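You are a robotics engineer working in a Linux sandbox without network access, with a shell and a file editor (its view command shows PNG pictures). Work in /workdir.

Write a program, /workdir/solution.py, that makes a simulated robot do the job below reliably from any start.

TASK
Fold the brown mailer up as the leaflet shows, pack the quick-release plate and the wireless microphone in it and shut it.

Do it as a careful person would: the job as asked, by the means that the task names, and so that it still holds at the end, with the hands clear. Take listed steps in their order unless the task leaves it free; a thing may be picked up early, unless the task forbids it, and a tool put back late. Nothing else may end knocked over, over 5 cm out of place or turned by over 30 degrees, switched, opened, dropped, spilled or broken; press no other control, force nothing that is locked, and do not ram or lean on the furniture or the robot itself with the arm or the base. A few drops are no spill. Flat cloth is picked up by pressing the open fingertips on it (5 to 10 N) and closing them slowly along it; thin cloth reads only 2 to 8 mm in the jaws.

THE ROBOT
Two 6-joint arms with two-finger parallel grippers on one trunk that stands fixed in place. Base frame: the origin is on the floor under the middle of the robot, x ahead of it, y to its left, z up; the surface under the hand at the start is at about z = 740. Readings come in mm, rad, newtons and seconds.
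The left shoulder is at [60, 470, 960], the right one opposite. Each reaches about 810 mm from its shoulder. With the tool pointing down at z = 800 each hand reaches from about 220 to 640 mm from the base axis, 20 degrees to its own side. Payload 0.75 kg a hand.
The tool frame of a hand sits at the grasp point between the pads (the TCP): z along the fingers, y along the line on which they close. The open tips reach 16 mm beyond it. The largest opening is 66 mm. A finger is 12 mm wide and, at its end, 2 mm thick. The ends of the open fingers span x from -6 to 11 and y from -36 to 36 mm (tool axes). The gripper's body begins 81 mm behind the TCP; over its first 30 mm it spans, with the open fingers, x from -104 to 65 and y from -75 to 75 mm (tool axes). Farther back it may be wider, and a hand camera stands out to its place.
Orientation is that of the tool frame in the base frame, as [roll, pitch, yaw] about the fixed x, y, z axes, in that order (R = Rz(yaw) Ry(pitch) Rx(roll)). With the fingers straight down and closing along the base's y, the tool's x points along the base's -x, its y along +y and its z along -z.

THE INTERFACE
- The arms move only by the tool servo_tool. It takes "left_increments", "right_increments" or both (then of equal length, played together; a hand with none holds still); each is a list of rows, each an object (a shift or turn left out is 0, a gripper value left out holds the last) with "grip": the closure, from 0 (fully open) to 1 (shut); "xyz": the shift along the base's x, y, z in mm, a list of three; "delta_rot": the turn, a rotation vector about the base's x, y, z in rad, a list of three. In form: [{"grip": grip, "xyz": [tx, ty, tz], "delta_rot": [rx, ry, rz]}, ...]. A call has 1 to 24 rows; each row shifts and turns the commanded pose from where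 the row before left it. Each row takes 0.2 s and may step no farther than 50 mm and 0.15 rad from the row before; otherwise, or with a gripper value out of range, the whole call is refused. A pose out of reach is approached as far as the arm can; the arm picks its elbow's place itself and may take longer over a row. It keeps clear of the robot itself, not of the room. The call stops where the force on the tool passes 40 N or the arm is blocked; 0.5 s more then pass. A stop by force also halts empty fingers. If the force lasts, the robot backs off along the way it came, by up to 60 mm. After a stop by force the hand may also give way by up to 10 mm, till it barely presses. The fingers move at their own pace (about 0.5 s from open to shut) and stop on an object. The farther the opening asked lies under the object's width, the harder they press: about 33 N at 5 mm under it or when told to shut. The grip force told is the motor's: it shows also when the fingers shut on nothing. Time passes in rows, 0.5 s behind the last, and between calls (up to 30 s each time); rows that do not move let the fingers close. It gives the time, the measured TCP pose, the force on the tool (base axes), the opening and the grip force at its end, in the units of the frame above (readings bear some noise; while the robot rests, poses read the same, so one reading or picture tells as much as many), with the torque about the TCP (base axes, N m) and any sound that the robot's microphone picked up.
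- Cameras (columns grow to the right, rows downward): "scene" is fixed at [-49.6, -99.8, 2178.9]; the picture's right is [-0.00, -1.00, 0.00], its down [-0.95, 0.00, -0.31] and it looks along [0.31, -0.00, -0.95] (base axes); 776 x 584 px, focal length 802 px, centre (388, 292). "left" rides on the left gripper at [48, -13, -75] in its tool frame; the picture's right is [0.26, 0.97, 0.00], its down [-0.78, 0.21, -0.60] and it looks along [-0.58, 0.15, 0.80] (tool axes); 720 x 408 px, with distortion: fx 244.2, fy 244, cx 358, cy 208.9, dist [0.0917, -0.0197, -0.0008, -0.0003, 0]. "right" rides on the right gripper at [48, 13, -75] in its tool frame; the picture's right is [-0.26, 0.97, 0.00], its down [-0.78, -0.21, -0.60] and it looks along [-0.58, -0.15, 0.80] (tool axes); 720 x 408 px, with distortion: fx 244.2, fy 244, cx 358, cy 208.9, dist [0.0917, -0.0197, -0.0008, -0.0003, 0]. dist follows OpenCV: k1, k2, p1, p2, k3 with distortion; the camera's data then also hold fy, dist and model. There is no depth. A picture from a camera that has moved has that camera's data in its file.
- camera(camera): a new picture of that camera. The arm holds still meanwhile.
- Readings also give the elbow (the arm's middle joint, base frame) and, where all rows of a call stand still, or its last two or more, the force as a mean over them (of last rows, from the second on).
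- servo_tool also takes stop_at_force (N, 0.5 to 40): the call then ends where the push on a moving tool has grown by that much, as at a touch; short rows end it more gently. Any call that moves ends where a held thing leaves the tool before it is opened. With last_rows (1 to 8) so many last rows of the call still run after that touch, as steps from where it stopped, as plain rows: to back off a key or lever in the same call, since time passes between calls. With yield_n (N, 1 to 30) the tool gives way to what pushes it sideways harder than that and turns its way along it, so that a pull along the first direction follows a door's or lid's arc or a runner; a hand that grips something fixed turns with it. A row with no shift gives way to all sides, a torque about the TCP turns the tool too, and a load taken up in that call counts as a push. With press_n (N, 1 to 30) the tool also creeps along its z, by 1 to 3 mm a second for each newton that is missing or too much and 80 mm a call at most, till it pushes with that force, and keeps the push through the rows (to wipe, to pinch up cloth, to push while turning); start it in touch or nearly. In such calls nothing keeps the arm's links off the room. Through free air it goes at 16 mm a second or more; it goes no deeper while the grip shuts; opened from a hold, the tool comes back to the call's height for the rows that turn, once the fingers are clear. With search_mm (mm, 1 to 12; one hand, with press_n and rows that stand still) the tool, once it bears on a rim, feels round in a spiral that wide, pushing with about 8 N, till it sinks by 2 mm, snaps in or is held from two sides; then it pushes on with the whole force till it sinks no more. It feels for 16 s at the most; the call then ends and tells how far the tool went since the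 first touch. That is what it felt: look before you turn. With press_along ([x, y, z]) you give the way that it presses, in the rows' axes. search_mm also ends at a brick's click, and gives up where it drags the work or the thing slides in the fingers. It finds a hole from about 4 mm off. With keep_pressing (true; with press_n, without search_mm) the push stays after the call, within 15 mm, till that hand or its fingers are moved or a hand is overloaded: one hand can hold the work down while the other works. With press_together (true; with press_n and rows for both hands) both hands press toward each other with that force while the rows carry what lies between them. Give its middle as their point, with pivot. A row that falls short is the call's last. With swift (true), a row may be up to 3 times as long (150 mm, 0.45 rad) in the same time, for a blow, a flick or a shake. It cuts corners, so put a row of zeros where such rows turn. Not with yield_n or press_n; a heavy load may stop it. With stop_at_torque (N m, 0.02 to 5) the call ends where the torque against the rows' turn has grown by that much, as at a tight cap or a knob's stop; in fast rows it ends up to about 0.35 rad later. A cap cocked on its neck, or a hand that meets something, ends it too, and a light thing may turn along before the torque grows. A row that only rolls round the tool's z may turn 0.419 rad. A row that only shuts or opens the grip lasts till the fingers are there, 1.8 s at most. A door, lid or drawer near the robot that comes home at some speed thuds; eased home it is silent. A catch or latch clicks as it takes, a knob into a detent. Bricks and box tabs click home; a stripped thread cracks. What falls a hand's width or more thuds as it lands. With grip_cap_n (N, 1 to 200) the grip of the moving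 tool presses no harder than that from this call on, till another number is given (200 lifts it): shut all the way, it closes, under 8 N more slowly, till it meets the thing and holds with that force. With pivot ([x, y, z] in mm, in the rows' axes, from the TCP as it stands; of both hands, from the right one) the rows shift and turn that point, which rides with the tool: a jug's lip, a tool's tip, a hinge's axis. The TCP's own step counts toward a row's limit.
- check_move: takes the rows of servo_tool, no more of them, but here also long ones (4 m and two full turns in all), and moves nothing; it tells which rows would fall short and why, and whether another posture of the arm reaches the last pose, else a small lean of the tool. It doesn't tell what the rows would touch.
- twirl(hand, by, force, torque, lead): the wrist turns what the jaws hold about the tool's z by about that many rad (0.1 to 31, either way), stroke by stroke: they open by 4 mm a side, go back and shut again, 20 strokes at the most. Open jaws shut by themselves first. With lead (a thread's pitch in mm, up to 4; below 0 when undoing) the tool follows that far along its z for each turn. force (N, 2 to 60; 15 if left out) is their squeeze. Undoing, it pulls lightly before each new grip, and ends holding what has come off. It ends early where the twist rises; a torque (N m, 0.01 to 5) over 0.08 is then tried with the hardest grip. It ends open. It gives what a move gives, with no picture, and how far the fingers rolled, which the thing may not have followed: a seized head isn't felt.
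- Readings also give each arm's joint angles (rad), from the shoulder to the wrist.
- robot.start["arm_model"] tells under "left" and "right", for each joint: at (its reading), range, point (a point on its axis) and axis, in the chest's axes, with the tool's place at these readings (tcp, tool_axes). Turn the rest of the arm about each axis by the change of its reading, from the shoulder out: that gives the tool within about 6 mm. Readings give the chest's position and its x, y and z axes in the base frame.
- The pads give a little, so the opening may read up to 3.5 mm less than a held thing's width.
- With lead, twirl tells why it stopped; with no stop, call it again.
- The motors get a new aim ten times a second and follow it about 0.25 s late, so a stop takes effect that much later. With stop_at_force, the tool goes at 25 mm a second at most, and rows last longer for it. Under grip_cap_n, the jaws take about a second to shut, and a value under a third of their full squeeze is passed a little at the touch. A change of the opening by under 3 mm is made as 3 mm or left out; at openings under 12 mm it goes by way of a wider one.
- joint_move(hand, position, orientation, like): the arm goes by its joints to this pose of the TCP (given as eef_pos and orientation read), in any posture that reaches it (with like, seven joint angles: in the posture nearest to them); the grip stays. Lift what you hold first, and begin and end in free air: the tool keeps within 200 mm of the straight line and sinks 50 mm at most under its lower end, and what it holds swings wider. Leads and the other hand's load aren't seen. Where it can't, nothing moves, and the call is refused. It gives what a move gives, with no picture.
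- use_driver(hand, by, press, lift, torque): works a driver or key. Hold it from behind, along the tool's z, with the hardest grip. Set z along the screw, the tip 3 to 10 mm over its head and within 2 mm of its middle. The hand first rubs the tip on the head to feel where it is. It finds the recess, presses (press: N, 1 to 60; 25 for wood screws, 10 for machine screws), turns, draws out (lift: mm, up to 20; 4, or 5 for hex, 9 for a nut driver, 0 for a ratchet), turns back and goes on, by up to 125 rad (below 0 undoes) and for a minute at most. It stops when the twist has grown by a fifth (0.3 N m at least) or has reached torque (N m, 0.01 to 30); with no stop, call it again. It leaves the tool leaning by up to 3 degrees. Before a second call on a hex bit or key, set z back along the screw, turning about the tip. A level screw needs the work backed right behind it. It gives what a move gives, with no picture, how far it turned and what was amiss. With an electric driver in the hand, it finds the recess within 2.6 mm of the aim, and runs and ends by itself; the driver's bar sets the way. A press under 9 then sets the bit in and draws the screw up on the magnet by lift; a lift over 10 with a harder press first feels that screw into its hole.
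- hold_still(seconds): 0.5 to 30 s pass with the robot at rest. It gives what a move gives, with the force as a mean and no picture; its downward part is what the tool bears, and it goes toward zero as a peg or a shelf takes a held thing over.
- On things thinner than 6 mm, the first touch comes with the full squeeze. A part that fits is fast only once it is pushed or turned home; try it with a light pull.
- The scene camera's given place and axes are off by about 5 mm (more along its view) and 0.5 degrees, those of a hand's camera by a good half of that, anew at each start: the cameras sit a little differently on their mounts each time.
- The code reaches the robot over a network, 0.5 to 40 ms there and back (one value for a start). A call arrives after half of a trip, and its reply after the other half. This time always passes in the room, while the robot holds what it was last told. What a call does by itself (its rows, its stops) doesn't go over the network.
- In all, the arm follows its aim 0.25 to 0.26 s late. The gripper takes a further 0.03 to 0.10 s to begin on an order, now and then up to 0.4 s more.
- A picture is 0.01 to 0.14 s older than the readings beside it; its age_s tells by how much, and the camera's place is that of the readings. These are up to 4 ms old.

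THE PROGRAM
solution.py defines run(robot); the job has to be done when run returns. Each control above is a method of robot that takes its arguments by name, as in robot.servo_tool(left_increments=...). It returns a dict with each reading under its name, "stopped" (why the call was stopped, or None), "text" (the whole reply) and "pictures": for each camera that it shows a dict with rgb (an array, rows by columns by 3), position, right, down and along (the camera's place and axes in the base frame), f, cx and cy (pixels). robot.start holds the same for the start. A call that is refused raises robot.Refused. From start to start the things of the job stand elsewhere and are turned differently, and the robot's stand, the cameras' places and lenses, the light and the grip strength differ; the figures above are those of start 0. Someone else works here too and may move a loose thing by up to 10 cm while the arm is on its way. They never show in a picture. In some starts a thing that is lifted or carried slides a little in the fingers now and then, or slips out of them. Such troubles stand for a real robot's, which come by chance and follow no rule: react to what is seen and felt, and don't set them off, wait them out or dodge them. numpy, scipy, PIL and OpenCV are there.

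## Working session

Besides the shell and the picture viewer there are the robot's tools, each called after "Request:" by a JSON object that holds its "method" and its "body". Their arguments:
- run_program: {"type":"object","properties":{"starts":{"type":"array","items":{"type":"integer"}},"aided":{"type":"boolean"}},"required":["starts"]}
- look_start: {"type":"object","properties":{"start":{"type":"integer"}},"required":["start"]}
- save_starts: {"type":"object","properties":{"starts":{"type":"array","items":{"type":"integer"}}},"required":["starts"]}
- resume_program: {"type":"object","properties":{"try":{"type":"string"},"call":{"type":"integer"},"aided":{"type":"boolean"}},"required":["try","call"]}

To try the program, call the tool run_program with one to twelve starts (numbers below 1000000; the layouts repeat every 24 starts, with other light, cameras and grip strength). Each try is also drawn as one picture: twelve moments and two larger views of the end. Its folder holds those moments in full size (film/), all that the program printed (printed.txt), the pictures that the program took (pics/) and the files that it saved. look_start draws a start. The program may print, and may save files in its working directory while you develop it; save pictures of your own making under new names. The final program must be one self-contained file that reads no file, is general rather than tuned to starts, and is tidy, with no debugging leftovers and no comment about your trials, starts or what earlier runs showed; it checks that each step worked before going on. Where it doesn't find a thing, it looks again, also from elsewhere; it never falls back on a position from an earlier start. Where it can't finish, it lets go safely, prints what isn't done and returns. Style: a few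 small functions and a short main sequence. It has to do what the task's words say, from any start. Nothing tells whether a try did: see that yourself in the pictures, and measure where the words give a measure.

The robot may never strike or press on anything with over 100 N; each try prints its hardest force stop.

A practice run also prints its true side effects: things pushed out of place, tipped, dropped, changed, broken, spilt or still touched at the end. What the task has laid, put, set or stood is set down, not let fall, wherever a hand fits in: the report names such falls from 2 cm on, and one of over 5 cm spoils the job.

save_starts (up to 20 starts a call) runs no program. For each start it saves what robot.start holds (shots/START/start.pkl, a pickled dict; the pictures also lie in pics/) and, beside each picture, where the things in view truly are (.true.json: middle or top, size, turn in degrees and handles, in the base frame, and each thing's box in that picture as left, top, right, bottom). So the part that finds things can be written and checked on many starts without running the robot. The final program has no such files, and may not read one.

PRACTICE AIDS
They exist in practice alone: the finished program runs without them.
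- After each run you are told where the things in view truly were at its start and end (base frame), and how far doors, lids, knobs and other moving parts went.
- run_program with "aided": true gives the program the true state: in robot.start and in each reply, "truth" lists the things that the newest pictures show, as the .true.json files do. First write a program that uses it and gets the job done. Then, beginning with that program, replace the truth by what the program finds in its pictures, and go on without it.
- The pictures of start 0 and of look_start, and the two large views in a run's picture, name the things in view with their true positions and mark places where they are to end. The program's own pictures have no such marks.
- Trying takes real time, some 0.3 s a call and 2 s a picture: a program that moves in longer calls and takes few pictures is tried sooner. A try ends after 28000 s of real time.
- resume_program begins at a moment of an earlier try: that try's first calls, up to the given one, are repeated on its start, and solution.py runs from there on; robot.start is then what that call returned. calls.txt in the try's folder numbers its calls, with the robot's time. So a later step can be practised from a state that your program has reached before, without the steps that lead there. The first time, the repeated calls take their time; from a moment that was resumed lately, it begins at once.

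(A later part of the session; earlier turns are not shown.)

```bash
cd /workdir && export OMP_NUM_THREADS=1 OPENBLAS_NUM_THREADS=1 && python3 sheet.py 090 && cmp solution.py v/final_088.py && echo same && wc -l solution.py && cat sheet.py
```

```text
same
1546 solution.py
import sys,glob,json,numpy as np
from PIL import Image,ImageDraw
run=sys.argv[1]
ds=sorted(glob.glob(f'runs/{run}_start*'),key=lambda d:int(d.split('start')[1]))
W=210
sh=Image.new('RGB',(W*6,W*((len(ds)+2)//3)))
for n,d in enumerate(ds):
    ps=sorted(glob.glob(d+'/pics/*_scene.png'),key=lambda p:int(p.split('/')[-1].split('_')[0]))
    for k,p in enumerate((ps[-4],ps[-1])):
        j=json.load(open(p[:-3]+'json'))
        P=np.array([385,0,770])-np.array(j['position'])
        x=j['cx']+j['f']*(P@j['right'])/(P@j['along']); y=j['cy']+j['f']*(P@j['down'])/(P@j['along'])
        im=Image.open(p).crop((int(x-75),int(y-80),int(x+75),int(y+70))).resize((W,W),Image.LANCZOS)
        ImageDraw.Draw(im).text((3,3),d.split('start')[1],fill=(255,0,0))
        sh.paste(im,((n%3*2+k)*W,n//3*W))
sh.save('/tmp/sheet.png')
```

View /tmp/sheet.png

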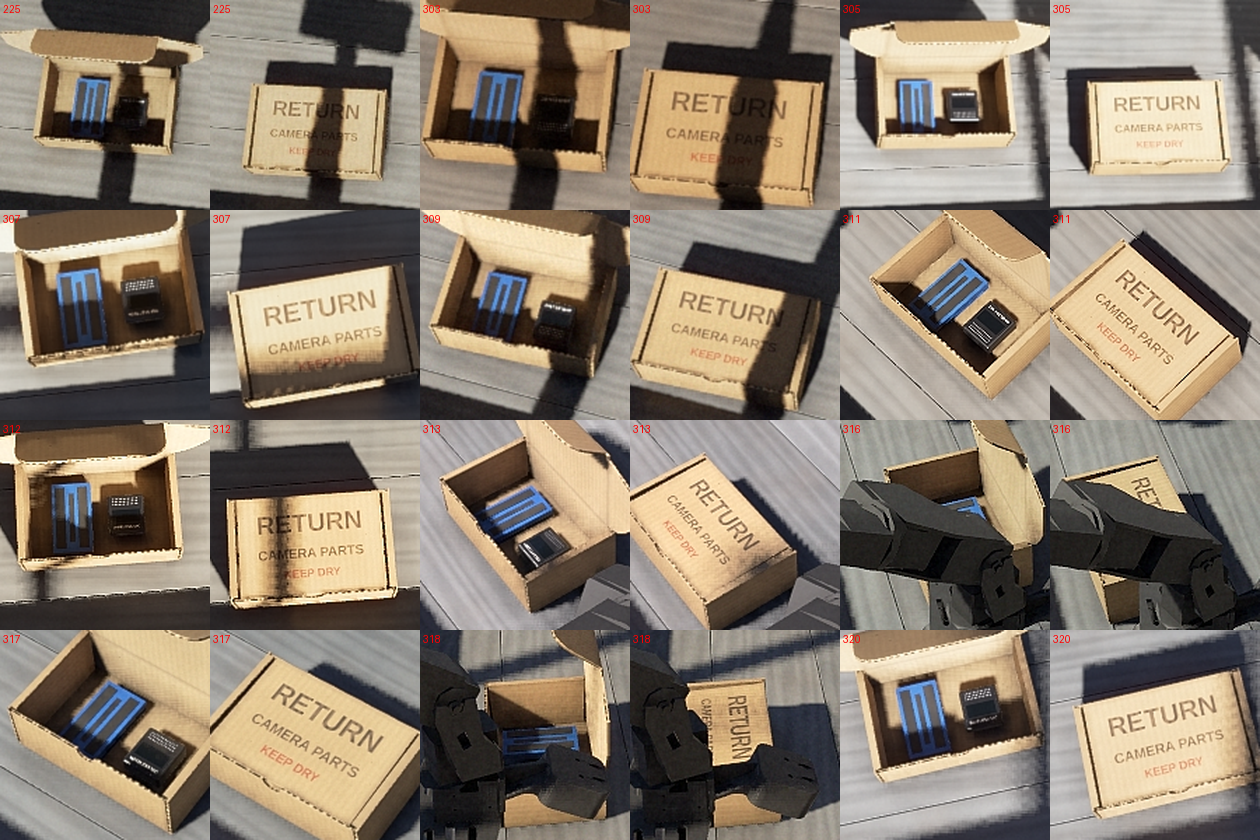

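```bash
cd /workdir && for s in 316 318; do ls runs/090_start$s/pics/*.png | sed 's/.*\///' | tr '\n' ' '; echo; cat runs/090_start$s/printed.txt | tail -30; echo; ls runs/090_start$s; done
```

```text
000_left.png 000_right.png 000_scene.png 003_left.png 006_left.png 008_left.png 010_left.png 012_left.png 015_left.png 018_right.png 021_right.png 023_right.png 025_right.png 027_right.png 030_right.png 032_scene.png 037_left.png 039_left.png 042_left.png 056_right.png 058_right.png 060_right.png 084_left.png 086_left.png 090_right.png 092_right.png 094_scene.png 096_left.png 098_left.png 100_left.png 103_left.png 105_left.png 107_left.png 114_left.png 116_left.png 118_left.png 121_left.png 124_right.png 126_right.png 129_right.png 131_right.png 133_right.png 135_right.png 142_right.png 144_right.png 146_right.png 149_right.png 151_scene.png 169_left.png 171_left.png 175_right.png 177_right.png 179_scene.png 191_left.png 193_left.png 196_right.png 198_right.png 200_scene.png 214_left.png 216_left.png 220_right.png 222_right.png 224_scene.png 235_left.png 237_left.png 240_right.png 242_right.png 245_scene.png 262_left.png 264_left.png 267_right.png 269_right.png 271_scene.png 282_left.png 284_left.png 287_right.png 289_right.png 291_scene.png 304_left.png 306_left.png 310_right.png 312_right.png 314_scene.png 332_left.png 334_left.png 338_right.png 340_right.png 342_scene.png 360_left.png 362_left.png 365_right.png 367_right.png 369_scene.png 387_left.png 390_left.png 393_right.png 395_right.png 397_scene.png 427_left.png 429_left.png 432_right.png 434_right.png 436_scene.png 463_left.png 465_left.png 468_right.png 470_right.png 473_scene.png 477_left.png 479_left.png 481_left.png 490_left.png 496_right.png 498_right.png 500_right.png 510_right.png 521_left.png 524_left.png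 527_right.png 529_right.png 531_scene.png 541_left.png 543_left.png 546_right.png 548_right.png 550_scene.png 564_left.png 566_left.png 569_right.png 571_right.png 573_scene.png 587_left.png 589_left.png 593_right.png 595_right.png 597_scene.png 
The mailer is folded, packed and shut.

calls.txt
film
film.png
pics
printed.txt
solution.py
000_left.png 000_right.png 000_scene.png 003_left.png 006_left.png 008_left.png 010_left.png 012_left.png 015_left.png 018_right.png 021_right.png 023_right.png 025_right.png 027_right.png 030_right.png 032_scene.png 037_left.png 039_left.png 041_left.png 055_right.png 058_right.png 060_right.png 084_left.png 086_left.png 090_right.png 092_right.png 094_scene.png 106_left.png 109_left.png 112_right.png 114_right.png 117_scene.png 127_left.png 129_left.png 133_right.png 135_right.png 137_scene.png 139_left.png 141_left.png 143_left.png 145_left.png 148_left.png 150_left.png 156_left.png 158_left.png 160_left.png 163_left.png 166_right.png 168_right.png 170_right.png 172_right.png 175_right.png 177_right.png 183_right.png 185_right.png 187_right.png 190_right.png 192_scene.png 211_left.png 213_left.png 216_right.png 218_right.png 220_scene.png 231_left.png 233_left.png 236_right.png 238_right.png 240_scene.png 254_left.png 256_left.png 259_right.png 261_right.png 263_scene.png 274_left.png 276_left.png 279_right.png 281_right.png 283_scene.png 301_left.png 303_left.png 306_right.png 308_right.png 310_scene.png 321_left.png 323_left.png 326_right.png 328_right.png 330_scene.png 343_left.png 345_left.png 348_right.png 350_right.png 352_scene.png 370_left.png 372_left.png 375_right.png 377_right.png 380_scene.png 398_left.png 400_left.png 403_right.png 405_right.png 407_scene.png 425_left.png 427_left.png 431_right.png 433_right.png 435_scene.png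 465_left.png 467_left.png 470_right.png 472_right.png 474_scene.png 498_left.png 500_left.png 503_right.png 505_right.png 507_scene.png 511_left.png 513_left.png 515_left.png 524_left.png 530_right.png 532_right.png 534_right.png 544_right.png 555_left.png 557_left.png 560_right.png 562_right.png 564_scene.png 574_left.png 576_left.png 579_right.png 581_right.png 583_scene.png 597_left.png 599_left.png 602_right.png 604_right.png 606_scene.png 623_left.png 625_left.png 629_right.png 631_right.png 633_scene.png 
The mailer is folded, packed and shut.

calls.txt
film
film.png
pics
printed.txt
solution.py
```

```bash
cd /workdir && python3 - <<'E'
from PIL import Image,ImageDraw
L=[(316,'524_left'),(316,'529_right'),(318,'557_left'),(318,'562_right')]
sh=Image.new('RGB',(1200,680))
for n,(s,p) in enumerate(L):
    im=Image.open(f'runs/090_start{s}/pics/{p}.png').resize((600,340),Image.LANCZOS)
    ImageDraw.Draw(im).text((3,3),f'{s} {p}',fill=(255,0,0))
    sh.paste(im,(n%2*600,n//2*340))
sh.save('/tmp/two.png')
E
```

```text
(no output)
```

View /tmp/two.png

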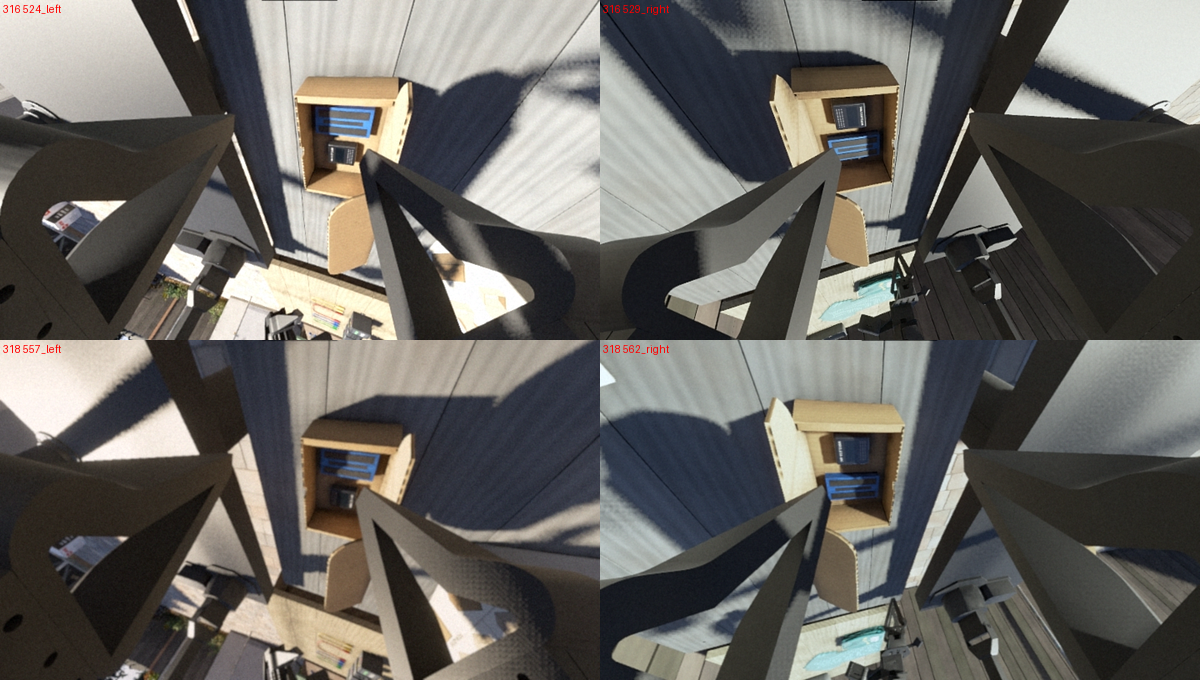

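Request:
{"method": "run_program", "body": {"starts": [482,483,487,490,491,492,493,494,496,498,500,502]}}

```text
start 482: the program ran to its end; ended at 963 s after 592 calls; force stops 0; side effects: none; picture: runs/091_start482/film.png
truly, at the start (base frame, mm): brown mailer middle [321.0, -17.0, 741.0], turned -107.0 degrees; quick-release plate middle [441.0, 317.0, 748.0], turned -82.0 degrees; brown mailer inside top [325.0, -18.0, 743.0], turned -107.0 degrees; wireless microphone middle [457.0, -281.0, 749.0], turned 89.0 degrees; brown mailer right outer wall middle [282.0, -141.0, 741.0], turned to 0.0 degrees (shut 90.0, open 0.0); brown mailer right back ear middle [372.0, -161.0, 741.0], turned to 0.0 degrees (shut 90.0, open 0.0); brown mailer right wall top middle [272.0, -174.0, 741.0], turned to 0.0 degrees (shut 90.0, open 0.0); brown mailer back wall middle [410.0, -45.0, 741.0], turned to -0.0 degrees (shut 90.0, open 0.0); brown mailer right inner wall middle [261.0, -207.0, 741.0], turned to 0.0 degrees (shut 90.0, open 0.0); brown mailer left outer wall middle [360.0, 107.0, 741.0], turned to 0.0 degrees (shut 90.0, open 0.0); brown mailer left wall top middle [371.0, 141.0, 741.0], turned to 0.0 degrees (shut 90.0, open 0.0); brown mailer right front ear middle [197.0, -106.0, 741.0], turned to -0.0 degrees (shut 90.0, open 0.0); brown mailer left front ear middle [271.0, 128.0, 741.0], turned to -0.0 degrees (shut 90.0, open 0.0); brown mailer left inner wall middle [381.0, 173.0, 741.0], turned to 0.0 degrees (shut 90.0, open 0.0); brown mailer right lid wing middle [465.0, -178.0, 741.0], turned to 0.0 degrees (shut 90.0, open 0.0); brown mailer front wall middle [233.0, 11.0, 741.0], turned to 0.0 degrees (shut 90.0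, open 0.0)
truly, at the end (base frame, mm): brown mailer left wall top middle [357.0, 97.0, 805.0], turned to 79.7 degrees (shut 90.0, open 0.0); brown mailer right wall top middle [358.0, -93.0, 805.0], turned to 81.3 degrees (shut 90.0, open 0.0); brown mailer left outer wall middle [357.0, 101.0, 773.0], turned to 89.6 degrees (shut 90.0, open 0.0); brown mailer right outer wall middle [358.0, -96.0, 773.0], turned to 89.6 degrees (shut 90.0, open 0.0); brown mailer left inner wall middle [357.0, 94.0, 775.0], turned to 99.5 degrees (shut 90.0, open 0.0); brown mailer left lid wing middle [357.0, 90.0, 779.0], turned to 89.1 degrees (shut 90.0, open 0.0); brown mailer right inner wall middle [358.0, -89.0, 775.0], turned to 98.0 degrees (shut 90.0, open 0.0); brown mailer right lid wing middle [359.0, -85.0, 779.0], turned to 89.1 degrees (shut 90.0, open 0.0); brown mailer lid middle [358.0, 2.0, 802.0], turned to 91.4 degrees (shut 90.0, open 0.0); brown mailer front wall middle [295.0, 2.0, 773.0], turned to 89.2 degrees (shut 90.0, open 0.0); brown mailer tuck flap middle [299.0, 2.0, 772.0], turned to 88.1 degrees (shut 90.0, open 0.0); brown mailer back wall middle [418.0, 3.0, 773.0], turned to 90.8 degrees (shut 90.0, open 0.0); leaflet middle [727.0, -352.0, 873.0], turned -91.0 degrees
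truly, parts that move: brown mailer right outer wall turns from 90 (shut) to 0 (open) degrees: 0 at the start, -0.1 to 95.7 on the way, 89.6 at the end; brown mailer right back ear turns from 90 (shut) to 0 (open) degrees: 0 at the start, -16.4 to 165.4 on the way, 89.6 at the end; brown mailer right wall top turns from 90 (shut) to 0 (open) degrees: 0 at the start, 0 to 98.3 on the way, 81.3 at the end; brown mailer back wall turns from 90 (shut) to 0 (open) degrees: -0 at the start, -0.3 to 138.9 on the way, 90.8 at the end; brown mailer right inner wall turns from 90 (shut) to 0 (open) degrees: 0 at the start, 0 to 103.7 on the way, 98 at the end; brown mailer left outer wall turns from 90 (shut) to 0 (open) degrees: 0 at the start, -0.1 to 90.4 on the way, 89.6 at the end; brown mailer left wall top turns from 90 (shut) to 0 (open) degrees: 0 at the start, 0 to 98.3 on the way, 79.7 at the end; brown mailer right front ear turns from 90 (shut) to 0 (open) degrees: -0 at the start, -16.3 to 169.6 on the way, 89.5 at the end
Backing off: the microphone is not where it should be
The mailer is folded, packed and shut.

start 483: the program ran to its end; ended at 965 s after 573 calls; force stops 0; side effects: none; picture: runs/091_start483/film.png
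truly, at the start (base frame, mm): brown mailer middle [323.0, -104.0, 741.0], turned -87.0 degrees; quick-release plate middle [510.0, 250.0, 748.0], turned -156.0 degrees; brown mailer inside top [327.0, -104.0, 743.0], turned -87.0 degrees; wireless microphone middle [474.0, -288.0, 749.0], turned -93.0 degrees; brown mailer right outer wall middle [330.0, -234.0, 741.0], turned to 0.0 degrees (shut 90.0, open 0.0); brown mailer right wall top middle [331.0, -268.0, 741.0], turned to 0.0 degrees (shut 90.0, open 0.0); brown mailer right inner wall middle [333.0, -303.0, 741.0], turned to 0.0 degrees (shut 90.0, open 0.0); brown mailer right back ear middle [421.0, -221.0, 741.0], turned to 0.0 degrees (shut 90.0, open 0.0); brown mailer right front ear middle [238.0, -231.0, 741.0], turned to -0.0 degrees (shut 90.0, open 0.0); brown mailer back wall middle [416.0, -99.0, 741.0], turned to -0.0 degrees (shut 90.0, open 0.0); brown mailer front wall middle [230.0, -109.0, 741.0], turned to 0.0 degrees (shut 90.0, open 0.0); brown mailer left inner wall middle [312.0, 95.0, 741.0], turned to 0.0 degrees (shut 90.0, open 0.0); brown mailer right lid wing middle [514.0, -204.0, 741.0], turned to 0.0 degrees (shut 90.0, open 0.0); brown mailer left wall top middle [314.0, 61.0, 741.0], turned to 0.0 degrees (shut 90.0, open 0.0); brown mailer left outer wall middle [316.0, 26.0, 741.0], turned to 0.0 degrees (shut 90.0, open 0.0); brown mailer left back ear middle [408.0, 23.0, 741.0], turned to 0.0 degrees (shut 90.0, open 0.0)
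truly, at the end (base frame, mm): brown mailer middle [367.0, -1.0, 741.0], turned -94.0 degrees; brown mailer right wall top middle [361.0, -96.0, 805.0], turned to 80.3 degrees (shut 90.0, open 0.0); brown mailer right outer wall middle [361.0, -99.0, 773.0], turned to 89.6 degrees (shut 90.0, open 0.0); brown mailer left wall top middle [373.0, 94.0, 805.0], turned to 80.3 degrees (shut 90.0, open 0.0); brown mailer right inner wall middle [361.0, -92.0, 775.0], turned to 98.9 degrees (shut 90.0, open 0.0); brown mailer right lid wing middle [362.0, -88.0, 779.0], turned to 89.1 degrees (shut 90.0, open 0.0); brown mailer left outer wall middle [373.0, 98.0, 773.0], turned to 89.6 degrees (shut 90.0, open 0.0); brown mailer left inner wall middle [373.0, 91.0, 775.0], turned to 99.0 degrees (shut 90.0, open 0.0); brown mailer left lid wing middle [373.0, 87.0, 779.0], turned to 89.0 degrees (shut 90.0, open 0.0); brown mailer lid middle [367.0, -1.0, 802.0], turned to 91.1 degrees (shut 90.0, open 0.0); brown mailer tuck flap middle [308.0, 3.0, 772.0], turned to 88.5 degrees (shut 90.0, open 0.0); brown mailer front wall middle [305.0, 3.0, 773.0], turned to 89.2 degrees (shut 90.0, open 0.0); leaflet middle [701.0, -414.0, 873.0], turned -96.0 degrees; brown mailer back wall middle [428.0, -4.0, 773.0], turned to 91.1 degrees (shut 90.0, open 0.0)
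truly, parts that move: brown mailer right outer wall turns from 90 (shut) to 0 (open) degrees: 0 at the start, -0.1 to 96 on the way, 89.6 at the end; brown mailer right wall top turns from 90 (shut) to 0 (open) degrees: 0 at the start, 0 to 88.2 on the way, 80.3 at the end; brown mailer right inner wall turns from 90 (shut) to 0 (open) degrees: 0 at the start, 0 to 109.3 on the way, 98.9 at the end; brown mailer right back ear turns from 90 (shut) to 0 (open) degrees: 0 at the start, -17.4 to 166.9 on the way, 89.5 at the end; brown mailer right front ear turns from 90 (shut) to 0 (open) degrees: -0 at the start, -16.7 to 169.6 on the way, 89.5 at the end; brown mailer back wall turns from 90 (shut) to 0 (open) degrees: -0 at the start, -0.4 to 138.5 on the way, 91.1 at the end; brown mailer front wall turns from 90 (shut) to 0 (open) degrees: 0 at the start, -0.2 to 139.8 on the way, 89.2 at the end; brown mailer left inner wall turns from 90 (shut) to 0 (open) degrees: 0 at the start, 0 to 109 on the way, 99 at the end
The mailer is folded, packed and shut.

start 487: the program ran to its end; ended at 916 s after 551 calls; force stops 0; side effects: none; picture: runs/091_start487/film.png
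truly, at the start (base frame, mm): brown mailer middle [300.0, -25.0, 741.0], turned -102.0 degrees; quick-release plate middle [489.0, 365.0, 748.0], turned -31.0 degrees; brown mailer inside top [304.0, -25.0, 743.0], turned -102.0 degrees; wireless microphone middle [382.0, -278.0, 749.0], turned 32.0 degrees; brown mailer right back ear middle [363.0, -164.0, 741.0], turned to 0.0 degrees (shut 90.0, open 0.0); brown mailer right outer wall middle [272.0, -152.0, 741.0], turned to 0.0 degrees (shut 90.0, open 0.0); brown mailer right wall top middle [265.0, -186.0, 741.0], turned to 0.0 degrees (shut 90.0, open 0.0); brown mailer left wall top middle [335.0, 137.0, 741.0], turned to 0.0 degrees (shut 90.0, open 0.0); brown mailer left outer wall middle [327.0, 103.0, 741.0], turned to 0.0 degrees (shut 90.0, open 0.0); brown mailer left inner wall middle [342.0, 170.0, 741.0], turned to 0.0 degrees (shut 90.0, open 0.0); brown mailer back wall middle [391.0, -44.0, 741.0], turned to -0.0 degrees (shut 90.0, open 0.0); brown mailer right inner wall middle [258.0, -219.0, 741.0], turned to 0.0 degrees (shut 90.0, open 0.0); brown mailer left front ear middle [236.0, 115.0, 741.0], turned to -0.0 degrees (shut 90.0, open 0.0); brown mailer left back ear middle [415.0, 76.0, 741.0], turned to 0.0 degrees (shut 90.0, open 0.0); brown mailer right lid wing middle [458.0, -172.0, 741.0], turned to 0.0 degrees (shut 90.0, open 0.0); brown mailer right front ear middle [184.0, -125.0, 741.0], turned to -0.0 degrees (shut 90.0, open 0.0)
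truly, at the end (base frame, mm): brown mailer middle [353.0, 2.0, 741.0], turned -90.0 degrees; brown mailer left wall top middle [353.0, 98.0, 805.0], turned to 80.8 degrees (shut 90.0, open 0.0); brown mailer right wall top middle [353.0, -93.0, 805.0], turned to 81.8 degrees (shut 90.0, open 0.0); brown mailer left outer wall middle [353.0, 101.0, 773.0], turned to 89.6 degrees (shut 90.0, open 0.0); brown mailer right outer wall middle [353.0, -96.0, 773.0], turned to 89.6 degrees (shut 90.0, open 0.0); brown mailer left inner wall middle [353.0, 94.0, 775.0], turned to 98.4 degrees (shut 90.0, open 0.0); brown mailer left lid wing middle [354.0, 90.0, 779.0], turned to 89.1 degrees (shut 90.0, open 0.0); brown mailer right inner wall middle [353.0, -89.0, 774.0], turned to 97.5 degrees (shut 90.0, open 0.0); leaflet middle [677.0, -273.0, 873.0], turned -106.0 degrees; brown mailer lid middle [353.0, 2.0, 802.0], turned to 91.2 degrees (shut 90.0, open 0.0); brown mailer front wall middle [291.0, 3.0, 773.0], turned to 89.3 degrees (shut 90.0, open 0.0); brown mailer back wall middle [414.0, 2.0, 773.0], turned to 91.0 degrees (shut 90.0, open 0.0)
truly, parts that move: brown mailer right back ear turns from 90 (shut) to 0 (open) degrees: 0 at the start, -16.6 to 163.1 on the way, 89.6 at the end; brown mailer right outer wall turns from 90 (shut) to 0 (open) degrees: 0 at the start, -0.1 to 95.7 on the way, 89.6 at the end; brown mailer right wall top turns from 90 (shut) to 0 (open) degrees: 0 at the start, 0 to 98 on the way, 81.8 at the end; brown mailer left wall top turns from 90 (shut) to 0 (open) degrees: 0 at the start, 0 to 98.2 on the way, 80.8 at the end; brown mailer left outer wall turns from 90 (shut) to 0 (open) degrees: 0 at the start, -0.1 to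 90.4 on the way, 89.6 at the end; brown mailer left inner wall turns from 90 (shut) to 0 (open) degrees: 0 at the start, 0 to 109.5 on the way, 98.4 at the end; brown mailer back wall turns from 90 (shut) to 0 (open) degrees: -0 at the start, -0.2 to 138.2 on the way, 91 at the end; brown mailer right inner wall turns from 90 (shut) to 0 (open) degrees: 0 at the start, 0 to 109.2 on the way, 97.5 at the end
The mailer is folded, packed and shut.

start 490: the program ran to its end; ended at 1148 s after 703 calls; force stops 0; side effects: none; picture: runs/091_start490/film.png
truly, at the start (base frame, mm): brown mailer middle [388.0, 63.0, 741.0], turned 155.0 degrees; quick-release plate middle [549.0, 282.0, 748.0], turned -150.0 degrees; brown mailer inside top [386.0, 59.0, 743.0], turned 155.0 degrees; wireless microphone middle [430.0, -253.0, 749.0], turned -131.0 degrees; brown mailer lid middle [310.0, -104.0, 741.0], turned to -0.0 degrees (shut 90.0, open 0.0); brown mailer left lid wing middle [409.0, -152.0, 741.0], turned to 0.0 degrees (shut 90.0, open 0.0); brown mailer tuck flap middle [272.0, -183.0, 741.0], turned to -0.0 degrees (shut 90.0, open 0.0); brown mailer back wall middle [348.0, -21.0, 741.0], turned to -0.0 degrees (shut 90.0, open 0.0); brown mailer left back ear middle [460.0, -72.0, 741.0], turned to 0.0 degrees (shut 90.0, open 0.0); brown mailer right lid wing middle [209.0, -58.0, 741.0], turned to 0.0 degrees (shut 90.0, open 0.0); brown mailer right back ear middle [238.0, 32.0, 741.0], turned to 0.0 degrees (shut 90.0, open 0.0); brown mailer left outer wall middle [506.0, 8.0, 741.0], turned to 0.0 degrees (shut 90.0, open 0.0); folded teal t-shirt middle [279.0, 1009.0, 771.0], turned -89.0 degrees; brown mailer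 left wall top middle [537.0, -7.0, 741.0], turned to 0.0 degrees (shut 90.0, open 0.0); brown mailer right outer wall middle [270.0, 118.0, 741.0], turned to 0.0 degrees (shut 90.0, open 0.0); folded teal t-shirt middle [270.0, 1012.0, 750.0], turned -91.0 degrees
truly, at the end (base frame, mm): brown mailer left wall top middle [364.0, 95.0, 805.0], turned to 79.5 degrees (shut 90.0, open 0.0); brown mailer right wall top middle [357.0, -95.0, 805.0], turned to 81.5 degrees (shut 90.0, open 0.0); brown mailer right outer wall middle [357.0, -99.0, 773.0], turned to 89.6 degrees (shut 90.0, open 0.0); brown mailer left outer wall middle [365.0, 98.0, 773.0], turned to 89.7 degrees (shut 90.0, open 0.0); brown mailer left inner wall middle [364.0, 91.0, 775.0], turned to 99.7 degrees (shut 90.0, open 0.0); brown mailer right inner wall middle [357.0, -92.0, 774.0], turned to 97.7 degrees (shut 90.0, open 0.0); brown mailer left lid wing middle [364.0, 87.0, 779.0], turned to 89.1 degrees (shut 90.0, open 0.0); brown mailer lid middle [361.0, 0.0, 802.0], turned to 91.1 degrees (shut 90.0, open 0.0); brown mailer front wall middle [299.0, 2.0, 773.0], turned to 89.2 degrees (shut 90.0, open 0.0); leaflet middle [695.0, -419.0, 873.0], turned -89.0 degrees; brown mailer back wall middle [421.0, -3.0, 773.0], turned to 91.1 degrees (shut 90.0, open 0.0)
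truly, parts that move: brown mailer lid turns from 90 (shut) to 0 (open) degrees: -0 at the start, -1.9 to 91.1 on the way, 91.1 at the end; brown mailer left lid wing turns from 90 (shut) to 0 (open) degrees: 0 at the start, 0 to 104.8 on the way, 89.1 at the end; brown mailer tuck flap turns from 90 (shut) to 0 (open) degrees: -0 at the start, -0 to 118.1 on the way, 88.5 at the end; brown mailer back wall turns from 90 (shut) to 0 (open) degrees: -0 at the start, -0.3 to 138.8 on the way, 91.1 at the end; brown mailer left back ear turns from 90 (shut) to 0 (open) degrees: 0 at the start, -17 to 164.4 on the way, 89.6 at the end; brown mailer right lid wing turns from 90 (shut) to 0 (open) degrees: 0 at the start, -0.4 to 105.3 on the way, 89.1 at the end; brown mailer right back ear turns from 90 (shut) to 0 (open) degrees: 0 at the start, -17.5 to 164.1 on the way, 89.5 at the end; brown mailer left outer wall turns from 90 (shut) to 0 (open) degrees: 0 at the start, -0.1 to 90.4 on the way, 89.7 at the end
The mailer is folded, packed and shut.

start 491: the program ran to its end; ended at 999 s after 588 calls; force stops 0; side effects: none; picture: runs/091_start491/film.png
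truly, at the start (base frame, mm): brown mailer middle [341.0, -64.0, 741.0], turned -73.0 degrees; quick-release plate middle [533.0, 253.0, 748.0], turned -166.0 degrees; brown mailer inside top [345.0, -63.0, 743.0], turned -73.0 degrees; wireless microphone middle [552.0, -287.0, 749.0], turned -95.0 degrees; brown mailer right wall top middle [390.0, -222.0, 741.0], turned to 0.0 degrees (shut 90.0, open 0.0); brown mailer right inner wall middle [400.0, -254.0, 741.0], turned to 0.0 degrees (shut 90.0, open 0.0); brown mailer right outer wall middle [380.0, -188.0, 741.0], turned to 0.0 degrees (shut 90.0, open 0.0); brown mailer right front ear middle [290.0, -209.0, 741.0], turned to -0.0 degrees (shut 90.0, open 0.0); brown mailer right back ear middle [465.0, -154.0, 741.0], turned to 0.0 degrees (shut 90.0, open 0.0); brown mailer front wall middle [252.0, -92.0, 741.0], turned to 0.0 degrees (shut 90.0, open 0.0); brown mailer back wall middle [430.0, -36.0, 741.0], turned to -0.0 degrees (shut 90.0, open 0.0); brown mailer right lid wing middle [551.0, -114.0, 741.0], turned to 0.0 degrees (shut 90.0, open 0.0); brown mailer lid middle [517.0, -9.0, 741.0], turned to -0.0 degrees (shut 90.0, open 0.0); brown mailer left outer wall middle [302.0, 60.0, 741.0], turned to 0.0 degrees (shut 90.0, open 0.0); brown mailer left front ear middle [217.0, 25.0, 741.0], turned to -0.0 degrees (shut 90.0, open 0.0); brown mailer left back ear middle [392.0, 80.0, 741.0], turned to 0.0 degrees (shut 90.0, open 0.0)
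truly, at the end (base frame, mm): brown mailer middle [359.0, -6.0, 741.0], turned -89.0 degrees; brown mailer right wall top middle [361.0, -101.0, 805.0], turned to 80.2 degrees (shut 90.0, open 0.0); brown mailer right outer wall middle [361.0, -105.0, 773.0], turned to 89.6 degrees (shut 90.0, open 0.0); brown mailer left wall top middle [356.0, 89.0, 805.0], turned to 79.9 degrees (shut 90.0, open 0.0); brown mailer right inner wall middle [361.0, -97.0, 775.0], turned to 99.1 degrees (shut 90.0, open 0.0); brown mailer left outer wall middle [356.0, 92.0, 773.0], turned to 89.6 degrees (shut 90.0, open 0.0); brown mailer left inner wall middle [356.0, 85.0, 775.0], turned to 99.3 degrees (shut 90.0, open 0.0); brown mailer left lid wing middle [357.0, 81.0, 779.0], turned to 89.1 degrees (shut 90.0, open 0.0); brown mailer lid middle [360.0, -6.0, 802.0], turned to 91.5 degrees (shut 90.0, open 0.0); brown mailer front wall middle [297.0, -8.0, 773.0], turned to 89.3 degrees (shut 90.0, open 0.0); brown mailer tuck flap middle [300.0, -8.0, 772.0], turned to 88.1 degrees (shut 90.0, open 0.0); brown mailer back wall middle [420.0, -5.0, 773.0], turned to 90.7 degrees (shut 90.0, open 0.0)
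truly, parts that move: brown mailer right wall top turns from 90 (shut) to 0 (open) degrees: 0 at the start, 0 to 98.3 on the way, 80.2 at the end; brown mailer right inner wall turns from 90 (shut) to 0 (open) degrees: 0 at the start, 0 to 109.9 on the way, 99.1 at the end; brown mailer right outer wall turns from 90 (shut) to 0 (open) degrees: 0 at the start, -0.1 to 95.9 on the way, 89.6 at the end; brown mailer right front ear turns from 90 (shut) to 0 (open) degrees: -0 at the start, -17.2 to 169.8 on the way, 89.5 at the end; brown mailer right back ear turns from 90 (shut) to 0 (open) degrees: 0 at the start, -16.8 to 166.2 on the way, 89.6 at the end; brown mailer front wall turns from 90 (shut) to 0 (open) degrees: 0 at the start, -0.6 to 139 on the way, 89.3 at the end; brown mailer back wall turns from 90 (shut) to 0 (open) degrees: -0 at the start, -0.3 to 139 on the way, 90.7 at the end; brown mailer right lid wing turns from 90 (shut) to 0 (open) degrees: 0 at the start, 0 to 103.1 on the way, 89.1 at the end
The mailer is folded, packed and shut.

start 492: the program ran to its end; ended at 942 s after 548 calls; force stops 0; side effects: none; picture: runs/091_start492/film.png
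truly, at the start (base frame, mm): brown mailer middle [286.0, 16.0, 741.0], turned -82.0 degrees; quick-release plate middle [406.0, 306.0, 748.0], turned 59.0 degrees; brown mailer inside top [290.0, 16.0, 743.0], turned -82.0 degrees; wireless microphone middle [340.0, -258.0, 749.0], turned 23.0 degrees; brown mailer right outer wall middle [305.0, -113.0, 741.0], turned to 0.0 degrees (shut 90.0, open 0.0); brown mailer right wall top middle [310.0, -147.0, 741.0], turned to 0.0 degrees (shut 90.0, open 0.0); brown mailer right inner wall middle [315.0, -181.0, 741.0], turned to 0.0 degrees (shut 90.0, open 0.0); brown mailer right back ear middle [395.0, -92.0, 741.0], turned to 0.0 degrees (shut 90.0, open 0.0); brown mailer right front ear middle [213.0, -119.0, 741.0], turned to -0.0 degrees (shut 90.0, open 0.0); brown mailer left back ear middle [359.0, 150.0, 741.0], turned to 0.0 degrees (shut 90.0, open 0.0); brown mailer left outer wall middle [267.0, 144.0, 741.0], turned to 0.0 degrees (shut 90.0, open 0.0); brown mailer left wall top middle [262.0, 179.0, 741.0], turned to 0.0 degrees (shut 90.0, open 0.0); brown mailer left inner wall middle [257.0, 213.0, 741.0], turned to 0.0 degrees (shut 90.0, open 0.0); brown mailer back wall middle [378.0, 30.0, 741.0], turned to -0.0 degrees (shut 90.0, open 0.0); brown mailer right lid wing middle [486.0, -66.0, 741.0], turned to 0.0 degrees (shut 90.0, open 0.0); brown mailer front wall middle [194.0, 2.0, 741.0], turned to 0.0 degrees (shut 90.0, open 0.0)
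truly, at the end (base frame, mm): brown mailer left wall top middle [360.0, 96.0, 805.0], turned to 79.9 degrees (shut 90.0, open 0.0); brown mailer left outer wall middle [360.0, 100.0, 773.0], turned to 89.6 degrees (shut 90.0, open 0.0); brown mailer right wall top middle [368.0, -94.0, 805.0], turned to 80.2 degrees (shut 90.0, open 0.0); brown mailer left inner wall middle [360.0, 93.0, 775.0], turned to 99.3 degrees (shut 90.0, open 0.0); brown mailer right outer wall middle [368.0, -97.0, 773.0], turned to 89.6 degrees (shut 90.0, open 0.0); brown mailer left lid wing middle [361.0, 89.0, 779.0], turned to 89.1 degrees (shut 90.0, open 0.0); brown mailer right inner wall middle [367.0, -90.0, 775.0], turned to 99.1 degrees (shut 90.0, open 0.0); brown mailer right lid wing middle [368.0, -86.0, 779.0], turned to 89.1 degrees (shut 90.0, open 0.0); brown mailer lid middle [364.0, 1.0, 802.0], turned to 91.2 degrees (shut 90.0, open 0.0); brown mailer tuck flap middle [305.0, -1.0, 772.0], turned to 88.4 degrees (shut 90.0, open 0.0); brown mailer front wall middle [302.0, -1.0, 773.0], turned to 89.2 degrees (shut 90.0, open 0.0); brown mailer back wall middle [425.0, 4.0, 773.0], turned to 91.0 degrees (shut 90.0, open 0.0); leaflet middle [709.0, -401.0, 873.0], turned -92.0 degrees
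truly, parts that move: brown mailer right outer wall turns from 90 (shut) to 0 (open) degrees: 0 at the start, -0.1 to 96 on the way, 89.6 at the end; brown mailer right wall top turns from 90 (shut) to 0 (open) degrees: 0 at the start, 0 to 98.3 on the way, 80.2 at the end; brown mailer right inner wall turns from 90 (shut) to 0 (open) degrees: 0 at the start, -0.1 to 108.7 on the way, 99.1 at the end; brown mailer right back ear turns from 90 (shut) to 0 (open) degrees: 0 at the start, -17.2 to 163.1 on the way, 89.6 at the end; brown mailer right front ear turns from 90 (shut) to 0 (open) degrees: -0 at the start, -16.5 to 171.5 on the way, 89.5 at the end; brown mailer left back ear turns from 90 (shut) to 0 (open) degrees: 0 at the start, -16.8 to 165.1 on the way, 89.6 at the end; brown mailer left outer wall turns from 90 (shut) to 0 (open) degrees: 0 at the start, -0.1 to 90.4 on the way, 89.6 at the end; brown mailer left wall top turns from 90 (shut) to 0 (open) degrees: 0 at the start, 0 to 98.3 on the way, 79.9 at the end
The mailer is folded, packed and shut.

start 493: the program ran to its end; ended at 945 s after 559 calls; force stops 0; side effects: none; picture: runs/091_start493/film.png
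truly, at the start (base frame, mm): brown mailer middle [287.0, -17.0, 741.0], turned -85.0 degrees; quick-release plate middle [507.0, 217.0, 748.0], turned 1.0 degrees; brown mailer inside top [291.0, -17.0, 743.0], turned -85.0 degrees; wireless microphone middle [451.0, -298.0, 749.0], turned 132.0 degrees; brown mailer left back ear middle [367.0, 113.0, 741.0], turned to 0.0 degrees (shut 90.0, open 0.0); brown mailer left outer wall middle [275.0, 112.0, 741.0], turned to 0.0 degrees (shut 90.0, open 0.0); brown mailer left wall top middle [272.0, 147.0, 741.0], turned to 0.0 degrees (shut 90.0, open 0.0); brown mailer right inner wall middle [305.0, -215.0, 741.0], turned to 0.0 degrees (shut 90.0, open 0.0); brown mailer right wall top middle [302.0, -181.0, 741.0], turned to 0.0 degrees (shut 90.0, open 0.0); brown mailer back wall middle [380.0, -9.0, 741.0], turned to -0.0 degrees (shut 90.0, open 0.0); brown mailer left inner wall middle [269.0, 181.0, 741.0], turned to 0.0 degrees (shut 90.0, open 0.0); brown mailer right outer wall middle [298.0, -147.0, 741.0], turned to 0.0 degrees (shut 90.0, open 0.0); brown mailer right back ear middle [389.0, -131.0, 741.0], turned to 0.0 degrees (shut 90.0, open 0.0); brown mailer left lid wing middle [461.0, 110.0, 741.0], turned to 0.0 degrees (shut 90.0, open 0.0); brown mailer left front ear middle [184.0, 97.0, 741.0], turned to -0.0 degrees (shut 90.0, open 0.0); brown mailer lid middle [470.0, 0.0, 741.0], turned to -0.0 degrees (shut 90.0, open 0.0)
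truly, at the end (base frame, mm): brown mailer middle [353.0, 3.0, 741.0], turned -90.0 degrees; brown mailer left wall top middle [353.0, 98.0, 805.0], turned to 79.9 degrees (shut 90.0, open 0.0); brown mailer right wall top middle [354.0, -93.0, 805.0], turned to 79.7 degrees (shut 90.0, open 0.0); brown mailer left outer wall middle [353.0, 101.0, 773.0], turned to 89.6 degrees (shut 90.0, open 0.0); brown mailer right outer wall middle [354.0, -96.0, 773.0], turned to 89.6 degrees (shut 90.0, open 0.0); brown mailer left inner wall middle [353.0, 94.0, 775.0], turned to 99.4 degrees (shut 90.0, open 0.0); brown mailer left lid wing middle [354.0, 90.0, 779.0], turned to 89.1 degrees (shut 90.0, open 0.0); brown mailer right inner wall middle [354.0, -89.0, 775.0], turned to 99.5 degrees (shut 90.0, open 0.0); brown mailer lid middle [354.0, 3.0, 802.0], turned to 91.4 degrees (shut 90.0, open 0.0); brown mailer front wall middle [292.0, 2.0, 773.0], turned to 89.3 degrees (shut 90.0, open 0.0); brown mailer tuck flap middle [295.0, 2.0, 772.0], turned to 88.2 degrees (shut 90.0, open 0.0); brown mailer back wall middle [415.0, 3.0, 773.0], turned to 90.8 degrees (shut 90.0, open 0.0); leaflet middle [742.0, -335.0, 873.0], turned -100.0 degrees
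truly, parts that move: brown mailer left back ear turns from 90 (shut) to 0 (open) degrees: 0 at the start, -16.8 to 164.3 on the way, 89.6 at the end; brown mailer left outer wall turns from 90 (shut) to 0 (open) degrees: 0 at the start, -0.1 to 90.4 on the way, 89.6 at the end; brown mailer left wall top turns from 90 (shut) to 0 (open) degrees: 0 at the start, 0 to 98.2 on the way, 79.9 at the end; brown mailer right inner wall turns from 90 (shut) to 0 (open) degrees: 0 at the start, 0 to 107.9 on the way, 99.5 at the end; brown mailer right wall top turns from 90 (shut) to 0 (open) degrees: 0 at the start, 0 to 93.4 on the way, 79.7 at the end; brown mailer back wall turns from 90 (shut) to 0 (open) degrees: -0 at the start, -0.4 to 139 on the way, 90.8 at the end; brown mailer left inner wall turns from 90 (shut) to 0 (open) degrees: 0 at the start, 0 to 109.2 on the way, 99.4 at the end; brown mailer right outer wall turns from 90 (shut) to 0 (open) degrees: 0 at the start, -0.1 to 96.6 on the way, 89.6 at the end
The mailer is folded, packed and shut.

start 494: the program ran to its end; ended at 1055 s after 648 calls; force stops 0; side effects: none; picture: runs/091_start494/film.png
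truly, at the start (base frame, mm): brown mailer middle [396.0, -49.0, 741.0], turned 56.0 degrees; quick-release plate middle [394.0, 257.0, 748.0], turned 61.0 degrees; brown mailer inside top [393.0, -47.0, 743.0], turned 56.0 degrees; wireless microphone middle [299.0, -385.0, 749.0], turned -87.0 degrees; brown mailer left outer wall middle [323.0, -156.0, 741.0], turned to 0.0 degrees (shut 90.0, open 0.0); brown mailer left wall top middle [303.0, -185.0, 741.0], turned to 0.0 degrees (shut 90.0, open 0.0); brown mailer left inner wall middle [284.0, -213.0, 741.0], turned to 0.0 degrees (shut 90.0, open 0.0); brown mailer left back ear middle [252.0, -98.0, 741.0], turned to 0.0 degrees (shut 90.0, open 0.0); brown mailer left front ear middle [403.0, -202.0, 741.0], turned to -0.0 degrees (shut 90.0, open 0.0); brown mailer lid middle [244.0, 55.0, 741.0], turned to -0.0 degrees (shut 90.0, open 0.0); brown mailer back wall middle [319.0, 4.0, 741.0], turned to -0.0 degrees (shut 90.0, open 0.0); brown mailer front wall middle [473.0, -101.0, 741.0], turned to 0.0 degrees (shut 90.0, open 0.0); brown mailer right lid wing middle [306.0, 147.0, 741.0], turned to 0.0 degrees (shut 90.0, open 0.0); brown mailer left lid wing middle [181.0, -36.0, 741.0], turned to 0.0 degrees (shut 90.0, open 0.0); brown mailer right back ear middle [390.0, 104.0, 741.0], turned to 0.0 degrees (shut 90.0, open 0.0); brown mailer tuck flap middle [172.0, 105.0, 741.0], turned to -0.0 degrees (shut 90.0, open 0.0)
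truly, at the end (base frame, mm): brown mailer left wall top middle [361.0, 107.0, 805.0], turned to 80.9 degrees (shut 90.0, open 0.0); brown mailer left outer wall middle [361.0, 111.0, 773.0], turned to 89.6 degrees (shut 90.0, open 0.0); brown mailer left inner wall middle [361.0, 103.0, 775.0], turned to 98.3 degrees (shut 90.0, open 0.0); brown mailer left lid wing middle [361.0, 99.0, 779.0], turned to 89.1 degrees (shut 90.0, open 0.0); brown mailer right wall top middle [360.0, -83.0, 805.0], turned to 81.0 degrees (shut 90.0, open 0.0); brown mailer right outer wall middle [360.0, -86.0, 773.0], turned to 89.6 degrees (shut 90.0, open 0.0); brown mailer right inner wall middle [360.0, -79.0, 775.0], turned to 98.3 degrees (shut 90.0, open 0.0); leaflet middle [612.0, -456.0, 873.0], turned -88.0 degrees; brown mailer lid middle [361.0, 12.0, 802.0], turned to 91.4 degrees (shut 90.0, open 0.0); brown mailer front wall middle [299.0, 12.0, 773.0], turned to 89.2 degrees (shut 90.0, open 0.0); brown mailer back wall middle [422.0, 12.0, 773.0], turned to 90.8 degrees (shut 90.0, open 0.0)
truly, parts that move: brown mailer left outer wall turns from 90 (shut) to 0 (open) degrees: 0 at the start, -0.2 to 90.4 on the way, 89.6 at the end; brown mailer left wall top turns from 90 (shut) to 0 (open) degrees: 0 at the start, 0 to 98.2 on the way, 80.9 at the end; brown mailer left inner wall turns from 90 (shut) to 0 (open) degrees: 0 at the start, 0 to 110.6 on the way, 98.3 at the end; brown mailer left back ear turns from 90 (shut) to 0 (open) degrees: 0 at the start, -16.8 to 167.4 on the way, 89.6 at the end; brown mailer left front ear turns from 90 (shut) to 0 (open) degrees: -0 at the start, -16.1 to 167.8 on the way, 89.5 at the end; brown mailer lid turns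 from 90 (shut) to 0 (open) degrees: -0 at the start, -1 to 91.4 on the way, 91.4 at the end; brown mailer back wall turns from 90 (shut) to 0 (open) degrees: -0 at the start, -0.2 to 138.6 on the way, 90.8 at the end; brown mailer front wall turns from 90 (shut) to 0 (open) degrees: 0 at the start, -0.8 to 139.7 on the way, 89.2 at the end
Backing off: the microphone is not where it should be
The mailer is folded, packed and shut.

start 496: the program ran to its end; ended at 966 s after 569 calls; force stops 0; side effects: none; picture: runs/091_start496/film.png
truly, at the start (base frame, mm): brown mailer middle [349.0, 15.0, 741.0], turned -63.0 degrees; quick-release plate middle [568.0, 307.0, 748.0], turned -68.0 degrees; brown mailer inside top [353.0, 17.0, 743.0], turned -63.0 degrees; wireless microphone middle [546.0, -235.0, 749.0], turned -74.0 degrees; brown mailer left back ear middle [376.0, 166.0, 741.0], turned to 0.0 degrees (shut 90.0, open 0.0); brown mailer left lid wing middle [465.0, 197.0, 741.0], turned to 0.0 degrees (shut 90.0, open 0.0); brown mailer left outer wall middle [291.0, 131.0, 741.0], turned to 0.0 degrees (shut 90.0, open 0.0); brown mailer left wall top middle [275.0, 163.0, 741.0], turned to 0.0 degrees (shut 90.0, open 0.0); brown mailer left inner wall middle [260.0, 193.0, 741.0], turned to 0.0 degrees (shut 90.0, open 0.0); brown mailer right front ear middle [322.0, -135.0, 741.0], turned to -0.0 degrees (shut 90.0, open 0.0); brown mailer back wall middle [432.0, 57.0, 741.0], turned to -0.0 degrees (shut 90.0, open 0.0); brown mailer right outer wall middle [407.0, -101.0, 741.0], turned to 0.0 degrees (shut 90.0, open 0.0); brown mailer lid middle [514.0, 98.0, 741.0], turned to -0.0 degrees (shut 90.0, open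 0.0); brown mailer right wall top middle [423.0, -132.0, 741.0], turned to 0.0 degrees (shut 90.0, open 0.0); brown mailer right inner wall middle [438.0, -163.0, 741.0], turned to 0.0 degrees (shut 90.0, open 0.0); brown mailer front wall middle [266.0, -26.0, 741.0], turned to 0.0 degrees (shut 90.0, open 0.0)
truly, at the end (base frame, mm): brown mailer right wall top middle [363.0, -98.0, 805.0], turned to 80.5 degrees (shut 90.0, open 0.0); brown mailer left wall top middle [355.0, 92.0, 805.0], turned to 80.2 degrees (shut 90.0, open 0.0); brown mailer left outer wall middle [355.0, 96.0, 773.0], turned to 89.6 degrees (shut 90.0, open 0.0); brown mailer right outer wall middle [363.0, -101.0, 773.0], turned to 89.6 degrees (shut 90.0, open 0.0); brown mailer right inner wall middle [362.0, -94.0, 775.0], turned to 98.8 degrees (shut 90.0, open 0.0); brown mailer left inner wall middle [355.0, 89.0, 775.0], turned to 99.1 degrees (shut 90.0, open 0.0); brown mailer right lid wing middle [363.0, -90.0, 779.0], turned to 89.0 degrees (shut 90.0, open 0.0); brown mailer left lid wing middle [356.0, 85.0, 779.0], turned to 89.1 degrees (shut 90.0, open 0.0); brown mailer lid middle [360.0, -3.0, 802.0], turned to 91.5 degrees (shut 90.0, open 0.0); brown mailer front wall middle [297.0, -5.0, 773.0], turned to 89.3 degrees (shut 90.0, open 0.0); brown mailer tuck flap middle [300.0, -5.0, 772.0], turned to 88.1 degrees (shut 90.0, open 0.0); brown mailer back wall middle [420.0, 0.0, 773.0], turned to 90.7 degrees (shut 90.0, open 0.0)
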